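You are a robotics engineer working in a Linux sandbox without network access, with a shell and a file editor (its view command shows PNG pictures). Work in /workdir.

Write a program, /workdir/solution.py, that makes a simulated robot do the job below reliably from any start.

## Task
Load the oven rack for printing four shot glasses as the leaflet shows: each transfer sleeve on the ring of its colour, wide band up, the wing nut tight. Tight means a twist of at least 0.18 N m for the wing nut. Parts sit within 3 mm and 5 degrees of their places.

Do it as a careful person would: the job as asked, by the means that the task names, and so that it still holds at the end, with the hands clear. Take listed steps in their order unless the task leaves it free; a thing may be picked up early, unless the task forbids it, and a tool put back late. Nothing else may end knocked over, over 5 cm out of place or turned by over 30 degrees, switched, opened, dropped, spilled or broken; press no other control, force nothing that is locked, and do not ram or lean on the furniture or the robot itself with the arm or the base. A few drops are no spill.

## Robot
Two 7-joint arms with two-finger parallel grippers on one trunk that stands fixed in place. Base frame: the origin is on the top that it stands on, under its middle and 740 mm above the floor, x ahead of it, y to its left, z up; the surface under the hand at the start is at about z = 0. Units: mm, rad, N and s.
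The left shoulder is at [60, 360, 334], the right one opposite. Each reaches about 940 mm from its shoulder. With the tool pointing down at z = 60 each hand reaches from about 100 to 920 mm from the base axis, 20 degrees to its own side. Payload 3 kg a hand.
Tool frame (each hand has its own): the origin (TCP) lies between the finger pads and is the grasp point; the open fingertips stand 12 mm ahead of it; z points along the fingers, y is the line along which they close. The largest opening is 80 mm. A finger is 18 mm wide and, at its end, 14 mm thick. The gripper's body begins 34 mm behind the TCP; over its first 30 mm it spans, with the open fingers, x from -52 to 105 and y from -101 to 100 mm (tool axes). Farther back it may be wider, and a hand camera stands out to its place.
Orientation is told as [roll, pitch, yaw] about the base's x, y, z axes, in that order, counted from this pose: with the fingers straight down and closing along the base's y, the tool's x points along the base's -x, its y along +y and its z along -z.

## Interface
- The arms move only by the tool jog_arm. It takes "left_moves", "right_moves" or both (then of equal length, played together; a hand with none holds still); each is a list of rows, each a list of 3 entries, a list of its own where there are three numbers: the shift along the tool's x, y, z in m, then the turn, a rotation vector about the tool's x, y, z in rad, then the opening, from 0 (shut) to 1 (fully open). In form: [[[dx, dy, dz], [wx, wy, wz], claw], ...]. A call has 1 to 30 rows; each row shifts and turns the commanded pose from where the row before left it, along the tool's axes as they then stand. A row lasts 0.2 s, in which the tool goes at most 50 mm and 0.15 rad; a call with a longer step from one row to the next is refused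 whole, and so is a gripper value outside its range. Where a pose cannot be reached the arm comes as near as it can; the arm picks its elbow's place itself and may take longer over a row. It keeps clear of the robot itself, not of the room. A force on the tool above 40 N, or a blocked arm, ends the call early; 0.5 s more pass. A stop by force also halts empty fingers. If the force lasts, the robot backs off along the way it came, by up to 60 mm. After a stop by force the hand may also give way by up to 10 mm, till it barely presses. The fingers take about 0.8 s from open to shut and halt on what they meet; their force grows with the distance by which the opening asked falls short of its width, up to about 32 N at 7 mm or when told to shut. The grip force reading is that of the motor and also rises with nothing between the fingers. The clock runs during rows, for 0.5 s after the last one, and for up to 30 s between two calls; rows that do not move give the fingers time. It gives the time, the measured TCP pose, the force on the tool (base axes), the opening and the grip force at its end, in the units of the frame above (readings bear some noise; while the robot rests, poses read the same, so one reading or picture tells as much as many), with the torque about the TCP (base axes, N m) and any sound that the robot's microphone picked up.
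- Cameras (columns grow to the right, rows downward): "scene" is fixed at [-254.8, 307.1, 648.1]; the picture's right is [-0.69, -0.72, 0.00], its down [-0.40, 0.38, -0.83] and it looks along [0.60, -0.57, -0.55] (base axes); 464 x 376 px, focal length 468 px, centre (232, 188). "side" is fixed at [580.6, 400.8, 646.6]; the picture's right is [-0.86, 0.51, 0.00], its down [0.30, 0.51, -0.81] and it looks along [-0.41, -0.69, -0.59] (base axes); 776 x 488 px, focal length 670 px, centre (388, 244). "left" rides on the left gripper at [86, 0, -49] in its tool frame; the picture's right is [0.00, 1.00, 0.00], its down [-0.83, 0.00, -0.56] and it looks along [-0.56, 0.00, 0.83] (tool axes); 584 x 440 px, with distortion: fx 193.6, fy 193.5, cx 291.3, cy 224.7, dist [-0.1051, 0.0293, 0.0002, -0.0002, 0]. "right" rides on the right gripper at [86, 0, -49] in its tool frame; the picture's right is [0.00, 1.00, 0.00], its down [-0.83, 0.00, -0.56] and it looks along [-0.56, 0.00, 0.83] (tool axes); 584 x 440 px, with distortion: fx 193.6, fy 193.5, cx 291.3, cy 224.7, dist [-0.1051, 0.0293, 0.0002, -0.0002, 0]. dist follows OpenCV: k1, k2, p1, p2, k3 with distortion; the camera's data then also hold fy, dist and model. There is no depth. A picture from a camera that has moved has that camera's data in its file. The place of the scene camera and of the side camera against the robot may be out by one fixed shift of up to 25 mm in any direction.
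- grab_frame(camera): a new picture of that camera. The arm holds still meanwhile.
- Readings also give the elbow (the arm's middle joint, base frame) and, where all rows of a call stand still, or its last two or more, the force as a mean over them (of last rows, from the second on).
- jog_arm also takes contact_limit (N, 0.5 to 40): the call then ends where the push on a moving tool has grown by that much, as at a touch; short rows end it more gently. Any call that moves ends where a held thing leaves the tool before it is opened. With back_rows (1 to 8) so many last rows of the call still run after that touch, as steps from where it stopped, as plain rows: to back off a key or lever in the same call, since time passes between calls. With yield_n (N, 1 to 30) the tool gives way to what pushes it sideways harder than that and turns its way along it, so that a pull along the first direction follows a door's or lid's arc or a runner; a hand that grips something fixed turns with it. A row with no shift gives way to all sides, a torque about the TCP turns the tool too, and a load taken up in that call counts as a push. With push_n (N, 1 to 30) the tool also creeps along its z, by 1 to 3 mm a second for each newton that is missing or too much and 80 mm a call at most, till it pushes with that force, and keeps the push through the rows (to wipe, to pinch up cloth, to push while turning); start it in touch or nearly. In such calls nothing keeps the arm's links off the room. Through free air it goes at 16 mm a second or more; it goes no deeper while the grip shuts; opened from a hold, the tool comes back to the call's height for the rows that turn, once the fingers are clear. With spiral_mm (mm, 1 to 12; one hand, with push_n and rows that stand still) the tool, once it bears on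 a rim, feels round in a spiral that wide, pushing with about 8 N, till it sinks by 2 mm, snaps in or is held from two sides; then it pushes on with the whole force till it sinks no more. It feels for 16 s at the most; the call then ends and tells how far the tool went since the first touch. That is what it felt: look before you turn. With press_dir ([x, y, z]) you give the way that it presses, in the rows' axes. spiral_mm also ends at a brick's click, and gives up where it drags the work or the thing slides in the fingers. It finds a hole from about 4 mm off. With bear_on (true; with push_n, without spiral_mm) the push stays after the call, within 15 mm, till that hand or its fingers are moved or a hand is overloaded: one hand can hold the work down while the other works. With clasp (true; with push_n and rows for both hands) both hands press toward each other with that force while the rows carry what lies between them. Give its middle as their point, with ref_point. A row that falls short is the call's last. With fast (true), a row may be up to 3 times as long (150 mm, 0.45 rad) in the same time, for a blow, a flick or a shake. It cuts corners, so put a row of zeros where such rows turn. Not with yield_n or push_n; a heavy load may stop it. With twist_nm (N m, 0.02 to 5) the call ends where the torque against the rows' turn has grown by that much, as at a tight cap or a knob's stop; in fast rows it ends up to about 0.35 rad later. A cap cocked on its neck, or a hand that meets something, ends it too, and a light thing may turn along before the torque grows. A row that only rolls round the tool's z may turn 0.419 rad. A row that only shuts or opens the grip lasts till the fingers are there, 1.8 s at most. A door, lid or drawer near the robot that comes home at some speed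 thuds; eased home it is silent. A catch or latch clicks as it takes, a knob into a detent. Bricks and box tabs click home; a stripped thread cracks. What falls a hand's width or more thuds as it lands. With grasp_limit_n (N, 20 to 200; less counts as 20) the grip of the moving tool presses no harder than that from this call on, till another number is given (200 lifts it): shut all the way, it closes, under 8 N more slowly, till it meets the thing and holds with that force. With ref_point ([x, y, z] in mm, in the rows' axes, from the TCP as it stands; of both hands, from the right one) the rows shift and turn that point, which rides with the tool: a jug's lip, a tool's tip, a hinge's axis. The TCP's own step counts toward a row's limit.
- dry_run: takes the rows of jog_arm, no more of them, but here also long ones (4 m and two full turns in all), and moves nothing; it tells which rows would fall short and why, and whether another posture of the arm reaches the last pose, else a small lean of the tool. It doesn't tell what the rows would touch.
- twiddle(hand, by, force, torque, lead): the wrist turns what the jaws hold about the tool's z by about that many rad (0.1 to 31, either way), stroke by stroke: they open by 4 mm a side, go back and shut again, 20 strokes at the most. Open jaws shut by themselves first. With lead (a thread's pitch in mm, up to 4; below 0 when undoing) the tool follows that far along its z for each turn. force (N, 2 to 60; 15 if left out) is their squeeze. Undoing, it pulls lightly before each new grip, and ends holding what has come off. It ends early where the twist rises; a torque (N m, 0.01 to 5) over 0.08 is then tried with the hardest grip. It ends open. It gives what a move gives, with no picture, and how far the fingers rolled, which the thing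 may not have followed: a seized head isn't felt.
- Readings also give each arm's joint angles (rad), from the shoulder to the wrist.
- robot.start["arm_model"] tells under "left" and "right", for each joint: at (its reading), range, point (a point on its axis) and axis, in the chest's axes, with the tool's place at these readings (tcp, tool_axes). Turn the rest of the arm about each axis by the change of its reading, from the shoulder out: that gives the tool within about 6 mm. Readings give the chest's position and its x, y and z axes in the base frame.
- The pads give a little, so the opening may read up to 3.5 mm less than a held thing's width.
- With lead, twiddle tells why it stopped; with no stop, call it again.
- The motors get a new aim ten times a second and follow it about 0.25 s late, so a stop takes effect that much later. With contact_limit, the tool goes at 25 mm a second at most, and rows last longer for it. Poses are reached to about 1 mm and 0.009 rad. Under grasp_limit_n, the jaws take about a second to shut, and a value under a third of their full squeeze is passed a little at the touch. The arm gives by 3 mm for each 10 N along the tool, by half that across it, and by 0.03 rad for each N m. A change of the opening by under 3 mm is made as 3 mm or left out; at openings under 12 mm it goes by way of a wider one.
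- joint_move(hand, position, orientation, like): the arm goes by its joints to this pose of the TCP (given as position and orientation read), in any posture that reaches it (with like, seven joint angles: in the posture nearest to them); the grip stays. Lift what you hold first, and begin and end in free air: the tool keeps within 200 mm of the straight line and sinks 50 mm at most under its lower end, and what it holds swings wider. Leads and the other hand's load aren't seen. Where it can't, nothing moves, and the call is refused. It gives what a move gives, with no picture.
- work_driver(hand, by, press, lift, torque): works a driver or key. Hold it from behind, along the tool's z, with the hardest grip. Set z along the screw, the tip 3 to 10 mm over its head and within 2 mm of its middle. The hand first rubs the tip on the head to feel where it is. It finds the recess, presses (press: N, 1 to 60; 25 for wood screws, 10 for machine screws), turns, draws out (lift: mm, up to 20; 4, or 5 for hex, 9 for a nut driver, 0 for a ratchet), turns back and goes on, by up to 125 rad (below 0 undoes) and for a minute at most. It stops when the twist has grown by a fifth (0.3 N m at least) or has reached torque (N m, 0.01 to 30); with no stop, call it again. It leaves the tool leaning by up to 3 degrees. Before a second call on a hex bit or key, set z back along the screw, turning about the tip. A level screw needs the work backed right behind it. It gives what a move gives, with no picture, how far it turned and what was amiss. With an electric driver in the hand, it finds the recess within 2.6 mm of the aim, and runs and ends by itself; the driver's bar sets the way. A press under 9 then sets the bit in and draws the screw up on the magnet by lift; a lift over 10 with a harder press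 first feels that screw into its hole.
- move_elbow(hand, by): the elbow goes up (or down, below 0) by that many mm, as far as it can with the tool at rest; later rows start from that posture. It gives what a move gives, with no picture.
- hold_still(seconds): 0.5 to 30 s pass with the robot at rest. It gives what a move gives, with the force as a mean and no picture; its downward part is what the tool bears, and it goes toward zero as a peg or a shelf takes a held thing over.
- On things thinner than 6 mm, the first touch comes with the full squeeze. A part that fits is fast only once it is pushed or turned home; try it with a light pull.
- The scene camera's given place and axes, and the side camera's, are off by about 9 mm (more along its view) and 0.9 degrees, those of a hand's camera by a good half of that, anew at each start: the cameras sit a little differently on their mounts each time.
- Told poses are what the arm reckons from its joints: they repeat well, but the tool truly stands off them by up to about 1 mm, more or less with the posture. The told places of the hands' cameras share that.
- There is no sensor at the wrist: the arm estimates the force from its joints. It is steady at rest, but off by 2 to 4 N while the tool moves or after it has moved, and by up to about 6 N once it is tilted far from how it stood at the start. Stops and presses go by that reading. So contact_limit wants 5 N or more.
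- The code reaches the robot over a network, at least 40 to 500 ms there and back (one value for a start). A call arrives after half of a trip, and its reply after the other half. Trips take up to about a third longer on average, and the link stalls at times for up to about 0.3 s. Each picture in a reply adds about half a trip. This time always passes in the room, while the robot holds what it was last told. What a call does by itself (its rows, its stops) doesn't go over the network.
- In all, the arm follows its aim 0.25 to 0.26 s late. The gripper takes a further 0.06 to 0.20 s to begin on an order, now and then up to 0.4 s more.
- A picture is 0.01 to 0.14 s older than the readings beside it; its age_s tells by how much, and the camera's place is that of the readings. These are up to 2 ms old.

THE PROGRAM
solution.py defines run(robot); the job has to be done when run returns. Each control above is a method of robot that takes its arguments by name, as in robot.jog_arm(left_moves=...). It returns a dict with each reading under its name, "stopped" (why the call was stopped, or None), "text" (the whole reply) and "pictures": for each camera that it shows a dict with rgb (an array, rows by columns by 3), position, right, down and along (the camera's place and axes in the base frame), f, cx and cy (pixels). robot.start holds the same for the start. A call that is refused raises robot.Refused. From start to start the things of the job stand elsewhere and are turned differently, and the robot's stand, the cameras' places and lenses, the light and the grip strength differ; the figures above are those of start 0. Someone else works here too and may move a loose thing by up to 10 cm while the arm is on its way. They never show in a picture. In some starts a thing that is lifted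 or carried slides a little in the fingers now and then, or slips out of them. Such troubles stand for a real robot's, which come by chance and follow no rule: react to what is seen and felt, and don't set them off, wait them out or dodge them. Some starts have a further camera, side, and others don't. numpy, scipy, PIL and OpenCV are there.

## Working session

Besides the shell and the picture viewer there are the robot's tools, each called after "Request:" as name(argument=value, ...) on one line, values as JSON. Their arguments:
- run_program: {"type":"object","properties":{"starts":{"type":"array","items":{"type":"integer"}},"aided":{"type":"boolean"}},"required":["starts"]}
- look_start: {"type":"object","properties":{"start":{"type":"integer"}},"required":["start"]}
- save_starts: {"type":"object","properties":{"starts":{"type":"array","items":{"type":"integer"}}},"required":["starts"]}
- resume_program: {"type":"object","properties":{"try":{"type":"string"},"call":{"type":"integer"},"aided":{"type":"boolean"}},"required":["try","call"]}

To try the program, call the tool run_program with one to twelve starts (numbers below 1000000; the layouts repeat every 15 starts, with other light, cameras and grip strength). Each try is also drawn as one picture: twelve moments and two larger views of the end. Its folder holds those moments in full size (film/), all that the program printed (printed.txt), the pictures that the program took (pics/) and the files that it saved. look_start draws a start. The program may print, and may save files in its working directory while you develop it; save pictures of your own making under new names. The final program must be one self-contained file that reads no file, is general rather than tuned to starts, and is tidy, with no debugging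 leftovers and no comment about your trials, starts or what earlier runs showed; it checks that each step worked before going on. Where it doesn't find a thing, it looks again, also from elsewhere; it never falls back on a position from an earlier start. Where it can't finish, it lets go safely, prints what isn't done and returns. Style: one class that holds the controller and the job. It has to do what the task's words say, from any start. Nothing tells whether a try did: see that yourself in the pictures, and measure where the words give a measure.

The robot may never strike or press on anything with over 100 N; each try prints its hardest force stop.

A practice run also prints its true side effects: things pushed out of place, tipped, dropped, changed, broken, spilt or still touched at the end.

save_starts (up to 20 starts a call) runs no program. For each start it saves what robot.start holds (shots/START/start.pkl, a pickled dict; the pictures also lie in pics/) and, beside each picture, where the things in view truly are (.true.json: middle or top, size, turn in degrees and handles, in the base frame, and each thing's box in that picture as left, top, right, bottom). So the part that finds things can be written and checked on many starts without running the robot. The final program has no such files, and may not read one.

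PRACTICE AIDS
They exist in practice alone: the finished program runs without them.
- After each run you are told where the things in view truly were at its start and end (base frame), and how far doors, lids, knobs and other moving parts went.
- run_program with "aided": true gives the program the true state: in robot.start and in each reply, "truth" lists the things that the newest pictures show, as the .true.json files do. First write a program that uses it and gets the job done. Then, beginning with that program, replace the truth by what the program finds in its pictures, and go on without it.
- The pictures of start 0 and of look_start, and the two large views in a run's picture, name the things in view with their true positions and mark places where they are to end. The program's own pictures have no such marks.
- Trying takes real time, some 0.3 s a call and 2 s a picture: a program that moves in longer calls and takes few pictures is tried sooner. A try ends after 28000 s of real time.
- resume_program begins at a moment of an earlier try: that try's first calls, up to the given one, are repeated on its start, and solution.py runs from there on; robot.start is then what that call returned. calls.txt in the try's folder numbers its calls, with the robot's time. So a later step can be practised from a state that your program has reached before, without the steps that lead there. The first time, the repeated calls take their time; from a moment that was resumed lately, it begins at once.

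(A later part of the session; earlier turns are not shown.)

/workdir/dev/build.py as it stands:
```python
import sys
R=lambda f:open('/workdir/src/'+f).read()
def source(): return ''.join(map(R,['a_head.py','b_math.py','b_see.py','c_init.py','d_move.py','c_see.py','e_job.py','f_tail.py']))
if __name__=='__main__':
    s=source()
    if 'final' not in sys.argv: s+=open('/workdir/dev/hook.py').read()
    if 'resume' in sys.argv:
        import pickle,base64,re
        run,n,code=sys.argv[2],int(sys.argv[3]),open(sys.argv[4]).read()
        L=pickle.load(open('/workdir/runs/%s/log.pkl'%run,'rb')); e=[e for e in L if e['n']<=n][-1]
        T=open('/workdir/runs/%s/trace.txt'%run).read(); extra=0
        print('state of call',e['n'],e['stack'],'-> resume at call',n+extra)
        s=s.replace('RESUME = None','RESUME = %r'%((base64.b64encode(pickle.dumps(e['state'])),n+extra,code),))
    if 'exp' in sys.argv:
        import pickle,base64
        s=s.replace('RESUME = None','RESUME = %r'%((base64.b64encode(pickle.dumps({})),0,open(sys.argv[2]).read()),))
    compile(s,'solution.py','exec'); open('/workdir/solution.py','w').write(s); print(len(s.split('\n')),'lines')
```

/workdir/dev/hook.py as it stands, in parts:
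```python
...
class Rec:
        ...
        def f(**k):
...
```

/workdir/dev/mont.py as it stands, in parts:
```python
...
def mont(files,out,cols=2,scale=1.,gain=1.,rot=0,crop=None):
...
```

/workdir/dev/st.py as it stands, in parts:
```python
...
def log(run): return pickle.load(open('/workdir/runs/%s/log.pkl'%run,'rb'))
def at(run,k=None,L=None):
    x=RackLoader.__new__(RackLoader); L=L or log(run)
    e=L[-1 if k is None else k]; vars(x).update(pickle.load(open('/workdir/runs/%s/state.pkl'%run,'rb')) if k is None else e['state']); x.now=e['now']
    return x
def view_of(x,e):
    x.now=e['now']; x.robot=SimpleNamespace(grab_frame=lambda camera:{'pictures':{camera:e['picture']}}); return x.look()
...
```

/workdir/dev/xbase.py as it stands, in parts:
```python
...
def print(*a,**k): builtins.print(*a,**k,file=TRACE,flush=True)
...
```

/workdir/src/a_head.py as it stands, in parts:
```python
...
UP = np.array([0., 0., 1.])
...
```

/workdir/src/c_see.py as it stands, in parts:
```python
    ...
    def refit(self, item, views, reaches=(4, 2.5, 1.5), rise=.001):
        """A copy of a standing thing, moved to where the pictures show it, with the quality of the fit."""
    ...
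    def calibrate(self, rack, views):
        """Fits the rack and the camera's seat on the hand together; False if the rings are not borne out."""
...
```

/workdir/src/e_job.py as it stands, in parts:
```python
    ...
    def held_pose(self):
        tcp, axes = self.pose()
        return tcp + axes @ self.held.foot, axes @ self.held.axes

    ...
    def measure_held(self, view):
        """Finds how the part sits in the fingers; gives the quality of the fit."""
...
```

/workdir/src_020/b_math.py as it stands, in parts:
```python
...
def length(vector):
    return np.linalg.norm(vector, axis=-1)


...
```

```bash
cd /workdir; grep -n "measure_held\|TRUTH white\|> transfer" runs/021_start3/trace.txt | cut -c1-140 | sed 's/  */ /g' | tail -32; tail -12 runs/021_start3/trace.txt | cut -c1-200
```

```text
161: TRUTH white shot glass [230.0, -424.0, 48.0] yaw 2.0 tilt 0 [8.0, 88.0]
167: > transfer <glass [ 382.59 -430.88 -0. ] y-0 q0.72> <glass [ 315.81 -339.26 8.49] y-0 @blue> {pitch=0.59 side=0 ease=1.38 pick={
184: TRUTH white shot glass [411.0, -459.0, 145.0] yaw -92.0 tilt 1 [105.0, 185.0]
185: < measure_held view = [0.53 [ 0.22 -0.07 0.72 0.19 -0.19 -0. ]]
192: TRUTH white shot glass [350.0, -359.0, 146.0] yaw -77.0 tilt 0 [106.0, 186.0]
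193: < measure_held view = [0.46 [-0.17 -0.96 0.04 0.09 0.25 -0. ]]
198: TRUTH white shot glass [317.0, -339.0, 85.0] yaw -77.0 tilt 0 [45.0, 125.0]
199: < measure_held view = [0.52 [-0.35 -0.22 -0.45 0.12 -0.53 -0. ]]
204: < measure_held view = [0.50 [-0.54 -0.33 0.43 0.19 -0. 0. ]]
213: TRUTH white shot glass [316.0, -338.0, 48.0] yaw -77.0 tilt 0 [8.0, 88.0]
219: > transfer <glass [ 129.81 -513.43 0. ] y0 q0.63> <glass [ 315.71 -425.4 8.26] y-0 @green> {pitch=0.59 side=0 ease=0.65 pick={
236: TRUTH white shot glass [130.0, -513.0, 129.0] yaw -124.0 tilt 1 [89.0, 169.0]
237: < measure_held view = [0.37 [ 0.44 -0.77 -0.55 0.28 1. 0. ]]
244: TRUTH white shot glass [344.0, -453.0, 129.0] yaw -124.0 tilt 1 [88.0, 169.0]
245: < measure_held view = [0.26 [-0.53 0.5 -0.95 0.37 -0.84 0. ]]
250: TRUTH white shot glass [316.0, -425.0, 71.0] yaw -124.0 tilt 1 [31.0, 111.0]
251: < measure_held view = [0.33 [ 0.33 -0.2 -0.61 0.06 1.74 -0. ]]
256: < measure_held view = [0.30 [ 0.16 -0.12 -0.12 0.03 -0.91 -0. ]]
261: < measure_held view = [0.35 [-0.14 0.17 -0.91 0.23 1.36 -0. ]]
268: < measure_held view = [0.33 [-1.36 0.01 -0.4 -0.36 -0.44 -0. ]]
273: TRUTH white shot glass [317.0, -426.0, 73.0] yaw -124.0 tilt 1 [33.0, 113.0]
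274: < measure_held view = [0.33 [-0.5 0.58 -0.26 -0.01 0.04 -0. ]]
279: < measure_held view = [0.31 [ 0.76 -1.29 -1.05 0.46 -0.09 0. ]]
284: TRUTH white shot glass [317.0, -425.0, 75.0] yaw -123.0 tilt 1 [34.0, 115.0]
285: < measure_held view = [0.34 [-0.46 -0.04 -0.54 0.14 0.36 -0. ]]
292: TRUTH white shot glass [317.0, -425.0, 77.0] yaw -124.0 tilt 1 [36.0, 117.0]
293: < measure_held view = [0.38 [ 0.94 0.44 -1.29 0.17 0.18 -0. ]]
299: < measure_held view = [0.40 [ 0.12 0.19 -0.93 0.06 0.31 -0. ]]
304: TRUTH white shot glass [316.0, -425.0, 79.0] yaw -124.0 tilt 0 [39.0, 119.0]
305: < measure_held view = [0.38 [ 0.19 -0.15 -0.33 0.07 0.08 -0. ]]
318: TRUTH white shot glass [129.0, -511.0, 132.0] yaw -124.0 tilt 4 [90.0, 174.0]
319: < measure_held view = [0.45 [0.41 0.17 0.43 0.08 0.34 0. ]]
             ~~^^^^^^^^^^^^^^^
  File "solution.py", line 1195, in load_next
    return self.transfer(part, goal, hold)
           ~~~~~~~~~~~~~^^^^^^^^^^^^^^^^^^
  File "solution.py", line 1275, in g
    try: r = fn(self, *a, **k)
             ~~^^^^^^^^^^^^^^^
  File "solution.py", line 1045, in transfer
    raise Unfinished(f'a {part.name} could not be put down')
<run_path>.Unfinished: a glass could not be put down

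END real 153 s, robot 189 s, 155 calls, 46 pics
```

```bash
cd /workdir/dev; cat > slide.py <<'E'
from st import *
from mont import mont
run=sys.argv[1]; L=log(run); ims=[]
for k,e in enumerate(L):
    x=at(run,k,L)
    if not x.held or x.held.name!='glass' or k<int(sys.argv[2]): continue
    v=view_of(x,e); h0=copy(x.held); out=[]; f=x.held_pose()[0]
    t=min([t for t in e['truth'] if 'glass' in t['name'] and 'box' not in t['name']],key=lambda t:length(t['centre']-f-40*UP))
    for dz in range(8,-25,-4):
        x.held=copy(h0); x.held.foot=h0.foot+dz*h0.axes[:,2]; q,p=x.measure_held(v); out.append('%d:%.2f/%.0f'%(dz,q,x.held_pose()[0][2]))
    print(k,'true',t['foot_top_z'][0],'thought %.0f'%f[2],' '.join(out))
    if len(ims)<4 and abs(t['foot_top_z'][0]-f[2])>8: ims.append(e['picture']['rgb'])
mont(ims,'/workdir/tmp/m.png',2,1,1)
E
python slide.py 021_start3 25
```

```text
26 true 105.0 thought 104 8:0.34/111 4:0.52/105 0:0.53/105 -4:0.49/103 -8:0.36/98 -12:0.28/92 -16:0.27/88 -20:0.23/84 -24:0.21/80
27 true 106.0 thought 106 8:0.28/114 4:0.31/110 0:0.46/106 -4:0.40/104 -8:0.30/100 -12:0.26/94 -16:0.24/90 -20:0.29/86 -24:0.27/82
28 true 45.0 thought 45 8:0.36/52 4:0.49/46 0:0.52/44 -4:0.50/44 -8:0.39/39 -12:0.34/34 -16:0.34/29 -20:0.32/25 -24:0.35/21
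29 true 45.0 thought 45 8:0.37/51 4:0.51/46 0:0.50/45 -4:0.46/41 -8:0.42/40 -12:0.36/34 -16:0.32/29 -20:0.35/24 -24:0.33/21
33 true 89.0 thought 105 8:0.34/111 4:0.39/108 0:0.37/104 -4:0.40/99 -8:0.45/96 -12:0.46/91 -16:0.54/88 -20:0.51/86 -24:0.45/81
34 true 88.0 thought 104 8:0.28/112 4:0.33/108 0:0.26/104 -4:0.30/101 -8:0.39/96 -12:0.47/90 -16:0.56/87 -20:0.54/86 -24:0.41/80
35 true 31.0 thought 46 8:0.30/53 4:0.32/49 0:0.33/45 -4:0.37/40 -8:0.43/37 -12:0.59/33 -16:0.56/30 -20:0.53/29 -24:0.47/24
36 true 32.0 thought 46 8:0.30/53 4:0.33/50 0:0.30/46 -4:0.35/41 -8:0.41/38 -12:0.57/33 -16:0.55/31 -20:0.50/27 -24:0.43/21
37 true 31.0 thought 45 8:0.31/52 4:0.34/49 0:0.35/44 -4:0.40/40 -8:0.43/37 -12:0.60/32 -16:0.58/30 -20:0.54/28 -24:0.42/22
38 true 32.0 thought 46 8:0.33/52 4:0.29/50 0:0.33/45 -4:0.42/40 -8:0.45/38 -12:0.58/32 -16:0.57/31 -20:0.48/27 -24:0.45/22
39 true 33.0 thought 46 8:0.33/52 4:0.29/50 0:0.33/45 -4:0.41/41 -8:0.52/34 -12:0.55/33 -16:0.54/32 -20:0.46/25 -24:0.40/22
40 true 32.0 thought 45 8:0.29/53 4:0.29/49 0:0.31/44 -4:0.42/37 -8:0.52/34 -12:0.55/33 -16:0.48/29 -20:0.43/24 -24:0.38/20
41 true 34.0 thought 46 8:0.33/53 4:0.31/49 0:0.34/45 -4:0.42/41 -8:0.54/36 -12:0.56/34 -16:0.58/32 -20:0.44/26 -24:0.44/22
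42 true 36.0 thought 46 8:0.31/53 4:0.32/50 0:0.38/45 -4:0.53/38 -8:0.56/37 -12:0.56/36 -16:0.43/29 -20:0.39/25 -24:0.43/22
43 true 38.0 thought 46 8:0.27/54 4:0.31/49 0:0.40/45 -4:0.58/39 -8:0.59/38 -12:0.56/37 -16:0.44/28 -20:0.48/26 -24:0.46/24
44 true 39.0 thought 46 8:0.35/54 4:0.34/48 0:0.38/45 -4:0.57/40 -8:0.56/39 -12:0.56/37 -16:0.42/29 -20:0.45/26 -24:0.43/21
45 true 90.0 thought 98 8:0.42/106 4:0.47/100 0:0.45/98 -4:0.56/91 -8:0.59/90 -12:0.46/87 -16:0.41/81 -20:0.39/78 -24:0.39/73
```

View /workdir/tmp/m.png

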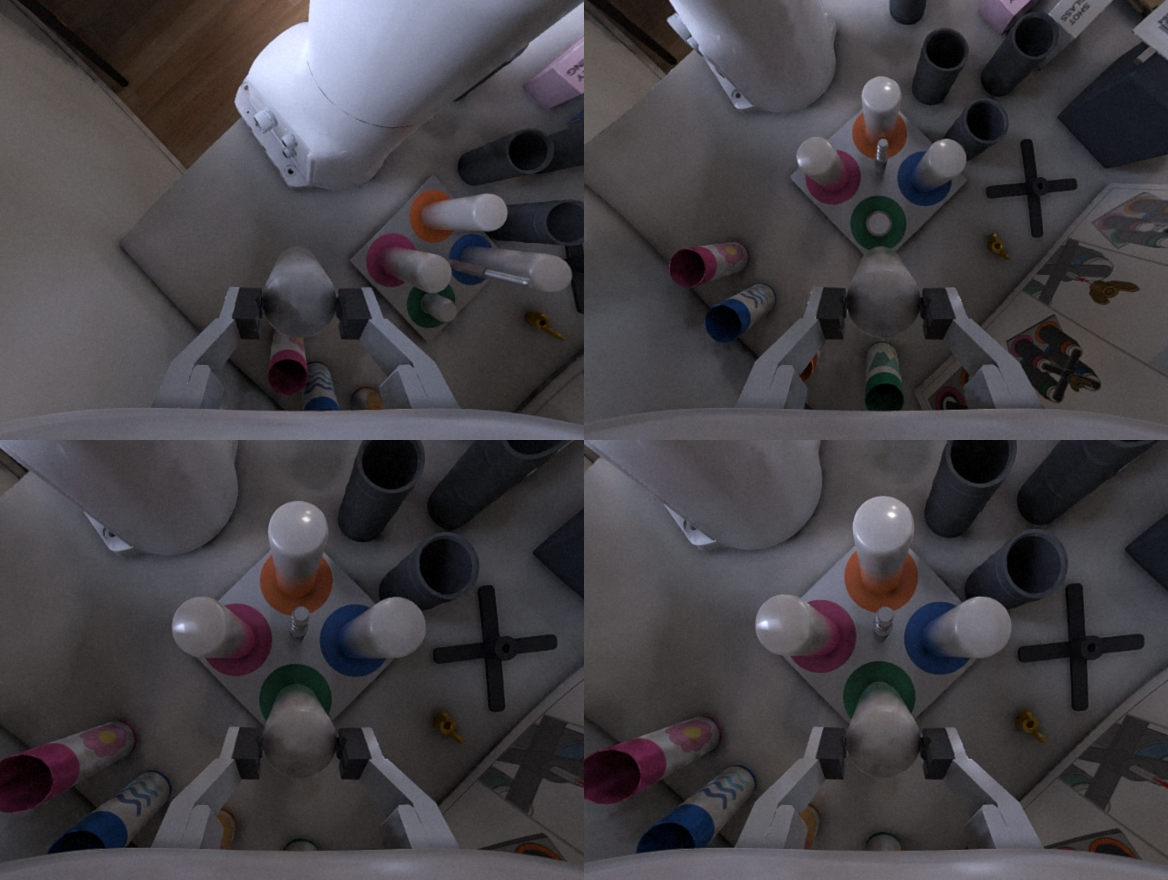

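```bash
cd /workdir; for r in 020_start1 021_start6; do echo $r; for w in sleeve wrap cross; do awk -v w=$w '/> transfer </{on=($0 ~ "transfer <"w)} on' runs/$r/trace.txt | grep -o "Tz [-0-9.]* w [0-9.]* [0-9.]*" | awk '{print $4"/"$5}' | awk -F/ '$2>0.5' | awk 'NR%5==0' | tr '\n' ' '; echo; awk -v w=$w '/> transfer </{on=($0 ~ "transfer <"w)} on' runs/$r/trace.txt | grep -o "measure_held view = .[0-9.]*" | awk '{print $4}' | tr -d '[' | tr '\n' ' '; echo; done; done; awk '/> transfer <wrap/{n++} n==2' runs/021_start6/trace.txt | sed 's/  */ /g' | cut -c1-150 | grep -v "refit <rack\|pic\|aim\|sight"
```

```text
020_start1
40.6/4.9 40.3/12.1 40.9/4.5 40.9/4.2 40.9/3.9 40.6/3.9 40.6/4.1 40.6/4.2 
0.78 0.72 0.66 0.68 0.67 0.70 0.70 0.67 0.69 0.70 0.71 0.68 0.67 0.67 0.69 0.64 0.60 0.64 
6.6/31.0 6.3/31.0 6.3/31.1 6.3/30.9 6.9/31.0 6.9/30.9 
0.64 0.65 0.66 0.63 0.62 0.58 0.67 0.62 0.64 0.65 0.63 0.63 0.61 
25.7/30.5 
0.72 0.70 0.69 
021_start6
41.0/7.5 41.0/7.7 40.9/6.7 41.0/7.6 41.0/6.6 41.0/7.0 41.0/8.1 41.0/7.7 41.5/9.6 40.6/4.3 40.6/4.8 
0.68 0.67 0.62 0.61 0.62 0.61 0.60 0.60 0.61 0.61 0.64 0.63 0.67 0.67 0.66 0.64 0.65 0.72 0.67 0.61 0.63 0.62 0.74 0.67 0.60 0.59 0.62 
6.8/40.0 6.1/40.1 6.0/40.1 6.1/39.4 6.2/40.1 6.2/40.6 
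0.59 0.59 0.65 0.61 0.60 0.58 0.54 0.56 0.56 0.61 0.50 0.51 0.60 0.62 0.61 0.63 0.62 
25.4/39.8 25.4/39.7 
0.64 0.64 0.65 0.64 
 #294 joint r t352 [352.8, -176.6, 168.8] [0, 34, 15] F [0.2, -0.5, -2.4] Tz -0.05 w 17.8 0.0 q [-1.1, -0.7, 1.6, 2.4, 0.7, 1.5, -0.3] 
 #295 jog_a r t353 [352.8, -176.7, 168.8] [0, 34, 15] F [0.4, -0.5, -2.2] Tz -0.02 w 17.8 0.1 
 < refit <wrap [ 305.38 -164.56 -0. ] y0 q0.58> [view] [6 4 2.50 1.50] = <wrap [ 305.46 -164.45 -0. ] y0 q0.58>
 #297 jog_a r t355 [314.0, -187.4, 87.5] [0, 34, 15] F [-0.2, -0.1, -1.3] Tz 0.14 w 17.8 0.0 
 < refit <wrap [ 305.46 -164.45 -0. ] y0 q0.58> [view] [6 4 2.50 1.50] = <wrap [ 305.21 -164.84 -0. ] y0 q0.57>
 #299 jog_a r t356 [314.4, -186.9, 84.3] [0, 34, 15] F [-0.8, -1.0, -2.1] Tz -0.02 w 17.8 0.0 
 #300 jog_a r t358 [313.6, -187.4, 62.0] [0, 34, 15] F [1.1, -1.6, -1.3] Tz 0.15 w 17.8 0.2 {'contact_limit': 7} 
 #301 jog_a r t359 [313.6, -187.3, 62.1] [0, 34, 15] F [1.0, -1.2, -1.1] Tz 0.15 w 6.1 39.9 
 #302 jog_a r t360 [313.5, -187.8, 86.9] [0, 34, 15] F [2.5, -0.4, -2.8] Tz -0.22 w 6.1 40.0 
 #303 jog_a r t362 [353.1, -177.5, 169.5] [0, 34, 15] F [-0.7, -1.4, -3.5] Tz -0.33 w 6.1 40.1 
 TRUTH silicone wrap [345.0, -156.0, 140.0] yaw -90.0 tilt 2 [107.0, 173.0]
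 < measure_held view = [0.61 [ 0.52 -1.38 -0.08 1.61 -0.12 -0. ]]
 < fetch = True (8s)
 > deliver <wrap [ 305.21 -164.84 -0. ] y0 q0.58> <wrap [ 238.55 -442.86 8.53] y5 @pink> {yaw=5.84 ease=1.31 hover=[ 274.75 -459.88 118. ]} 5.58
 #305 joint r t364 [401.3, -300.6, 207.9] [23, 17, 4] F [1.1, -0.1, -2.0] Tz -0.05 w 6.0 40.2 q [-1.4, -1.0, 1.3, 2.6, 1.1, 1.7, -0.8] 
 #306 joint r t365 [266.6, -483.4, 180.1] [0, 34, -25] F [0.5, 0.2, -2.4] Tz -0.03 w 6.0 40.1 q [-1.8, -1.2, 1.4, 2.7, 0.8, 1.7, -0.9] 
 > insert pink 5.58
 TRUTH silicone wrap [273.0, -461.0, 151.0] yaw -130.0 tilt 3 [117.0, 184.0]
 < measure_held view = [0.60 [-0.2 0. -0.08 -0.16 2.2 0. ]]
 #308 jog_a r t366 [231.4, -464.3, 158.0] [-2, 31, -26] F [1.0, -1.3, -1.8] Tz 0.15 w 6.0 40.0 
 TRUTH silicone wrap [238.0, -444.0, 128.0] yaw -130.0 tilt 1 [95.0, 160.0]
 < measure_held view = [0.58 [-0.07 -0.19 -0.32 -0.01 -0.03 0. ]]
 #310 jog_a r t368 [229.7, -464.0, 157.6] [-2, 32, -26] F [2.2, -1.9, -1.9] Tz 0.11 w 6.0 40.0 
 < measure_held view = [0.54 [-0.48 -0.86 0.99 0.59 -0.38 0. ]]
 #312 jog_a r t368 [231.1, -463.1, 156.4] [-3, 32, -27] F [2.9, -0.5, -2.8] Tz 0.13 w 6.0 40.1 
 TRUTH silicone wrap [238.0, -443.0, 126.0] yaw -130.0 tilt 1 [93.0, 158.0]
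 < measure_held view = [0.56 [ 0.2 -0.1 0.1 0.08 -0.04 0. ]]
 #314 jog_a r t371 [232.0, -463.4, 106.4] [-3, 32, -27] F [2.8, -1.5, 0.1] Tz 0.16 w 6.0 40.4 {'contact_limit': 6} 
 < insert = True (7s)
 #315 jog_a r t372 [232.0, -463.4, 106.3] [-3, 32, -27] F [2.8, -1.3, 0.4] Tz 0.18 w 18.0 0.0 
 #316 jog_a r t374 [232.0, -463.5, 157.3] [-3, 32, -27] F [0.9, -0.3, -2.4] Tz -0.11 w 18.0 0.1 
 #317 jog_a r t375 [268.7, -480.6, 180.0] [-3, 32, -26] F [1.3, -1.4, -2.4] Tz -0.05 w 18.0 0.1 
 TRUTH silicone wrap [238.0, -444.0, 40.0] yaw -130.0 tilt 0 [8.0, 72.0]
 < refit <wrap [ 238.95 -442.96 8.53] y-40 q0.58 @pink> [view] = <wrap [ 238.88 -444.22 8.53] y-40 q0.55 @pink>
 < deliver = True (12s)
 < transfer = True (19s)
 < load_next wrap [pink blue green] = True (20s)
```

```bash
cd /workdir; sed -n '/> tighten/,$p' runs/021_start6/trace.txt | grep -v "hold_\|pic" | sed 's/  */ /g' | cut -c1-175 | awk 'NR<26 || (NR>60 && NR<100)'
```

```text
> tighten 
 #636 joint r t754 [287.6, -325.2, 790.1] [0, -20, 9] F [2.0, 0.1, -2.0] Tz 0.0 w 34.0 0.0 q [0.1, -0.7, 0.0, 1.5, 0.0, 2.0, -0.0] 
 < plan_turning <nut [ 277.61 -396.6 111.7 ] y-10 q0.59 @rod> = {ease=1.29 yaw=4.71}
 #637 joint l t758 [277.5, -396.7, 186.9] [0, 0, -90] F [0.6, 1.6, 0.2] Tz -0.13 w 80.0 0.0 q [0.9, 1.2, 1.0, 0.9, -0.9, 1.4, -0.0] 
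 #638 jog_a l t759 [277.6, -396.7, 186.9] [0, 0, -90] F [0.6, 1.7, 0.3] Tz -0.11 w 56.0 0.1 
 #640 jog_a l t761 [277.4, -396.3, 186.5] [0, 0, 180] F [1.5, 0.6, 0.1] Tz -0.13 w 56.0 0.1 
 #642 jog_a l t762 [278.4, -396.6, 187.0] [0, 0, 90] F [1.4, 1.9, -2.1] Tz -0.17 w 56.0 0.0 
 < twist 10 = -0.16 (4s)
 < calibrate <rack [ 276.74 -397.16 0.83] y5 q0.72> [view view view] = True
 < find_rack [view view view] = True
 < refit <nut [ 278.58 -396.13 111.7 ] y-9 q0.59 @rod> [view view view] = <nut [ 277.42 -396.72 110.01] y-3 q0.68 @rod>
 #654 jog_a l t776 [277.1, -397.1, 186.9] [0, 0, 177] F [0.5, -0.5, -1.5] Tz -0.23 w 56.0 0.0 
 #655 jog_a l t777 [278.1, -396.5, 153.9] [0, 0, 177] F [1.4, 1.3, -1.2] Tz -0.03 w 56.0 0.0 
 #656 jog_a l t778 [278.2, -396.8, 127.8] [0, 0, 177] F [1.5, -0.7, -0.9] Tz -0.06 w 56.0 0.0 {'contact_limit': 7} 
 #657 jog_a l t779 [278.1, -397.0, 127.9] [0, 0, 177] F [1.8, -5.7, -1.0] Tz -0.11 w 17.0 39.9 
 #658 jog_a l t782 [276.8, -398.0, 127.7] [0, 0, 90] F [1.2, -7.2, -0.8] Tz -0.16 w 17.0 39.9 {'twist_nm': 0.25} 
 < twist 3 = -0.16 (4s)
 #662 jog_a l t787 [276.7, -398.0, 127.7] [0, 0, 90] F [1.1, 0.0, -0.7] Tz -0.18 w 56.0 0.0 
 #663 jog_a l t790 [278.2, -396.1, 128.1] [0, 0, -89] F [1.4, 1.2, -1.0] Tz -0.19 w 56.0 0.1 
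 #664 jog_a l t791 [276.9, -397.0, 128.0] [0, 0, -90] F [-1.5, 2.4, -1.8] Tz -0.16 w 17.0 39.6 
 #665 jog_a l t797 [277.0, -397.1, 127.4] [0, 0, 91] F [-1.0, -2.5, -2.0] Tz -0.18 w 17.0 40.1 {'twist_nm': 0.25} 
 < twist 3 = -0.17 (4s)
 #669 jog_a l t802 [277.7, -396.5, 127.4] [0, 0, 91] F [0.6, -0.9, -1.5] Tz -0.13 w 56.0 0.0 
 #670 jog_a l t804 [278.2, -396.5, 127.9] [0, 0, -88] F [2.5, 0.7, -2.0] Tz -0.13 w 56.0 0.0 
 #671 jog_a l t806 [276.9, -396.8, 127.5] [0, 0, -89] F [-0.5, 1.3, -2.2] Tz -0.18 w 17.0 39.4 
 #723 jog_a l t914 [278.0, -396.8, 127.7] [0, 0, -91] F [1.3, -0.1, 0.0] Tz -0.1 w 55.4 0.0 
 #724 jog_a l t915 [277.2, -397.0, 128.2] [0, 0, -91] F [0.3, 0.6, -0.4] Tz -0.18 w 16.6 40.1 
 #725 jog_a l t921 [277.2, -396.6, 127.6] [0, 0, 89] F [-2.2, -2.2, -0.8] Tz -0.09 w 16.6 39.8 {'twist_nm': 0.25} 
 < twist 3 = -0.08 (3s)
 #729 jog_a l t926 [277.2, -396.6, 127.5] [0, 0, 89] F [0.4, 0.6, -1.2] Tz -0.08 w 55.4 0.1 
 #730 jog_a l t929 [278.0, -396.7, 128.2] [0, 0, -91] F [1.4, 1.2, -1.3] Tz -0.13 w 55.4 0.0 
 #731 jog_a l t930 [277.1, -396.8, 127.9] [0, 0, -91] F [0.6, 2.0, -1.1] Tz -0.13 w 16.6 40.2 
 #732 jog_a l t936 [277.0, -396.8, 127.2] [0, 0, 90] F [-0.6, -1.1, -1.6] Tz -0.06 w 16.6 39.7 {'twist_nm': 0.25} 
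 < twist 3 = -0.05 (4s)
 #736 jog_a l t940 [277.0, -396.8, 127.2] [0, 0, 86] F [0.2, -1.6, -1.6] Tz -0.08 w 16.6 40.2 {'twist_nm': 0.25} 
 < twist 3 = -0.07 (3s)
 #740 jog_a l t945 [277.0, -396.8, 127.1] [0, 0, 86] F [2.8, 2.2, -1.6] Tz -0.13 w 55.4 0.1 
 #741 jog_a l t947 [277.1, -397.2, 128.6] [0, 0, -93] F [1.4, 0.9, -2.4] Tz -0.05 w 55.4 0.1 
 #742 jog_a l t948 [277.2, -396.4, 127.4] [0, 0, -94] F [0.0, 0.4, -2.6] Tz -0.12 w 15.6 40.3 
 #743 jog_a l t954 [278.1, -398.0, 130.1] [0, 0, 89] F [1.0, -3.5, -0.2] Tz -0.07 w 2.6 40.2 {'twist_nm': 0.25} 
 < twist 3 = -0.07 (10s)
 #747 jog_a l t959 [278.2, -397.9, 130.0] [0, 0, 89] F [0.7, 1.0, -2.6] Tz -0.12 w 56.2 0.0 
 #748 jog_a l t962 [277.7, -397.0, 128.0] [0, 0, -90] F [0.5, 1.7, -2.9] Tz -0.15 w 56.2 0.0 
 #749 jog_a l t963 [277.0, -396.9, 130.6] [0, 0, -90] F [0.0, 0.5, 1.3] Tz -0.1 w 2.6 40.1 
 #750 jog_a l t965 [277.0, -396.8, 130.5] [0, 0, -90] F [1.0, -0.1, -3.0] Tz -0.11 w 56.3 0.1 
 < run_down 1.52 -0.16 = False (190s)
 #751 jog_a l t966 [277.7, -396.2, 197.4] [0, 0, -90] F [-0.3, -0.6, -3.7] Tz -0.14 w 56.3 0.1 
 TRUTH wing nut [278.0, -397.0, 115.0] yaw -92.0 tilt 0 [104.0, 126.0]
 < refit <nut [ 278.58 -396.13 111.7 ] y-9 q0.59 @rod> [view] = <nut [ 277.27 -391.82 116.9 ] y-10 q0.36 @rod>
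 #753 joint l t970 [301.1, 360.1, 563.4] [0, 26, 0] F [3.1, 0.6, -1.0] Tz 0.0 w 56.3 0.1 q [0.0, -0.6, -0.0, 2.0, 0.0, 2.2, 0.0] 
Traceback (most recent call last):
 File "solution.py", line 1286, in run
 try: x.run()
 ~~~~~^^
 File "solution.py", line 1221, in run
 self.tighten()
 ~~~~~~~~~~~~^^
 File "solution.py", line 1275, in g
 try: r = fn(self, *a, **k)
 ~~^^^^^^^^^^^^^^^
 File "solution.py", line 1164, in tighten
 raise Unfinished('the wing nut is not tight')
<run_path>.Unfinished: the wing nut is not tight
```

```bash
cd /workdir/dev; cat > insp.py <<'E'
from st import *
for run in sys.argv[1:]:
  L=log(run); groups=[]
  for k,e in enumerate(L):
    if e['stack'][-2:]==['load_all','views_from'] or 'inspect' in e['stack']:
        if groups and groups[-1][-1]==k-1: groups[-1].append(k)
        else: groups.append([k])
  for g in groups:
    x=at(run,g[0],L); V=[view_of(x,L[k]) for k in g]; print(g,x.calibrate(x.rack,V))
    name=[p for p in x.parts if p.seat][-1].name
    for p in x.parts:
        if p.seat and p.name==name:
            goal=x.goal(p.name,p.seat); out=[]
            for dz in (0,4,10,25):
                h=copy(p); h.foot=goal.foot+dz*UP; x.parts=[h if o is p else o for o in x.parts]; f=x.refit(h,V,rise=4); x.parts=[p if o is h else o for o in x.parts]
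                out.append('%d: q%.2f %s'%(dz,f.quality,(f.foot-goal.foot).round(1)))
            print('  ',p.name,p.seat,' | '.join(out))
E
python insp.py 021_start6
```

```text
[38, 39, 40, 41] True
   glass orange 0: q0.67 [-0.4  1.2 -1.4] | 4: q0.67 [-0.4  1.2 -1.3] | 10: q0.67 [-0.3  1.2 -1.2] | 25: q0.30 [ 0.2  1.4 24. ]
   glass pink 0: q0.70 [-0.3  1.2 -0.7] | 4: q0.70 [-0.3  1.3 -0.6] | 10: q0.70 [-0.3  1.3 -0.5] | 25: q0.28 [ 0.2  1.5 24.3]
   glass blue 0: q0.73 [ 0.3 -0.3 -1.7] | 4: q0.73 [ 0.3 -0.3 -1.6] | 10: q0.73 [ 0.3 -0.3 -1.5] | 25: q0.36 [ 0.8 -0.1 14.9]
   glass green 0: q0.69 [-0.4  0.9 -0.7] | 4: q0.69 [-0.4  1.  -0.6] | 10: q0.69 [-0.4  1.  -0.5] | 25: q0.29 [-0.5 -0.3 23.2]
[81, 82, 83, 84] True
   sleeve pink 0: q0.72 [ 0.2 -0.2  1.8] | 4: q0.72 [ 0.2 -0.2  1.8] | 10: q0.72 [ 0.2 -0.1  2. ] | 25: q0.30 [ 1.2  0.4 22.2]
   sleeve blue 0: q0.57 [-0.1  0.4 -1.6] | 4: q0.57 [-0.2  0.4 -1.4] | 10: q0.57 [-0.2  0.3 -1. ] | 25: q0.38 [-0.4 -1.8 17. ]
   sleeve green 0: q0.61 [-0.  -0.6 -1.4] | 4: q0.61 [-0.  -0.6 -1.3] | 10: q0.61 [ 0.  -0.5 -1. ] | 25: q0.27 [ 0.3 -1.3 14.8]
   sleeve orange 0: q0.59 [ 1.1 -1.   2.5] | 4: q0.58 [ 1.2 -0.8  2.5] | 10: q0.46 [-2.7 -0.1  5.1] | 25: q0.32 [ 1.4 -0.6 20.6]
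[114, 115, 116, 117] True
   wrap orange 0: q0.56 [ 0.7  0.9 -0.8] | 4: q0.56 [ 0.8  0.8 -0.7] | 10: q0.41 [0.2 1.8 5.9] | 25: q0.24 [ 0.2  1.3 23.2]
   wrap pink 0: q0.55 [ 0.8 -0.7  0. ] | 4: q0.55 [ 0.8 -0.7  0.2] | 10: q0.38 [-2.1 -1.9  1.5] | 25: q0.29 [ 1.  -0.6 23.8]
   wrap blue 0: q0.53 [-0.7  0.3  0.8] | 4: q0.53 [-0.7  0.3  1. ] | 10: q0.54 [-0.8  0.3  1.1] | 25: q0.35 [-0.5 -0.2 21. ]
   wrap green 0: q0.45 [ 0.6 -0.8 -3.9] | 4: q0.45 [ 0.7 -1.  -3.3] | 10: q0.46 [1.5 0.4 6.9] | 25: q0.31 [-0.5  0.2 23.2]
[125, 126, 127, 128] True
   cross rod 0: q0.78 [-0.2  0.8 -0.4] | 4: q0.78 [-0.2  0.8 -0.4] | 10: q0.78 [-0.2  0.8 -0.4] | 25: q0.24 [-0.5  0.8 21.9]
[205, 206, 207, 208] True
   nut rod 0: q0.71 [-0.4  0.1  0.4] | 4: q0.71 [-0.4  0.1  0.5] | 10: q0.72 [-0.4  0.1  0.6] | 25: q0.29 [-0.1 -0.7 24.7]
```

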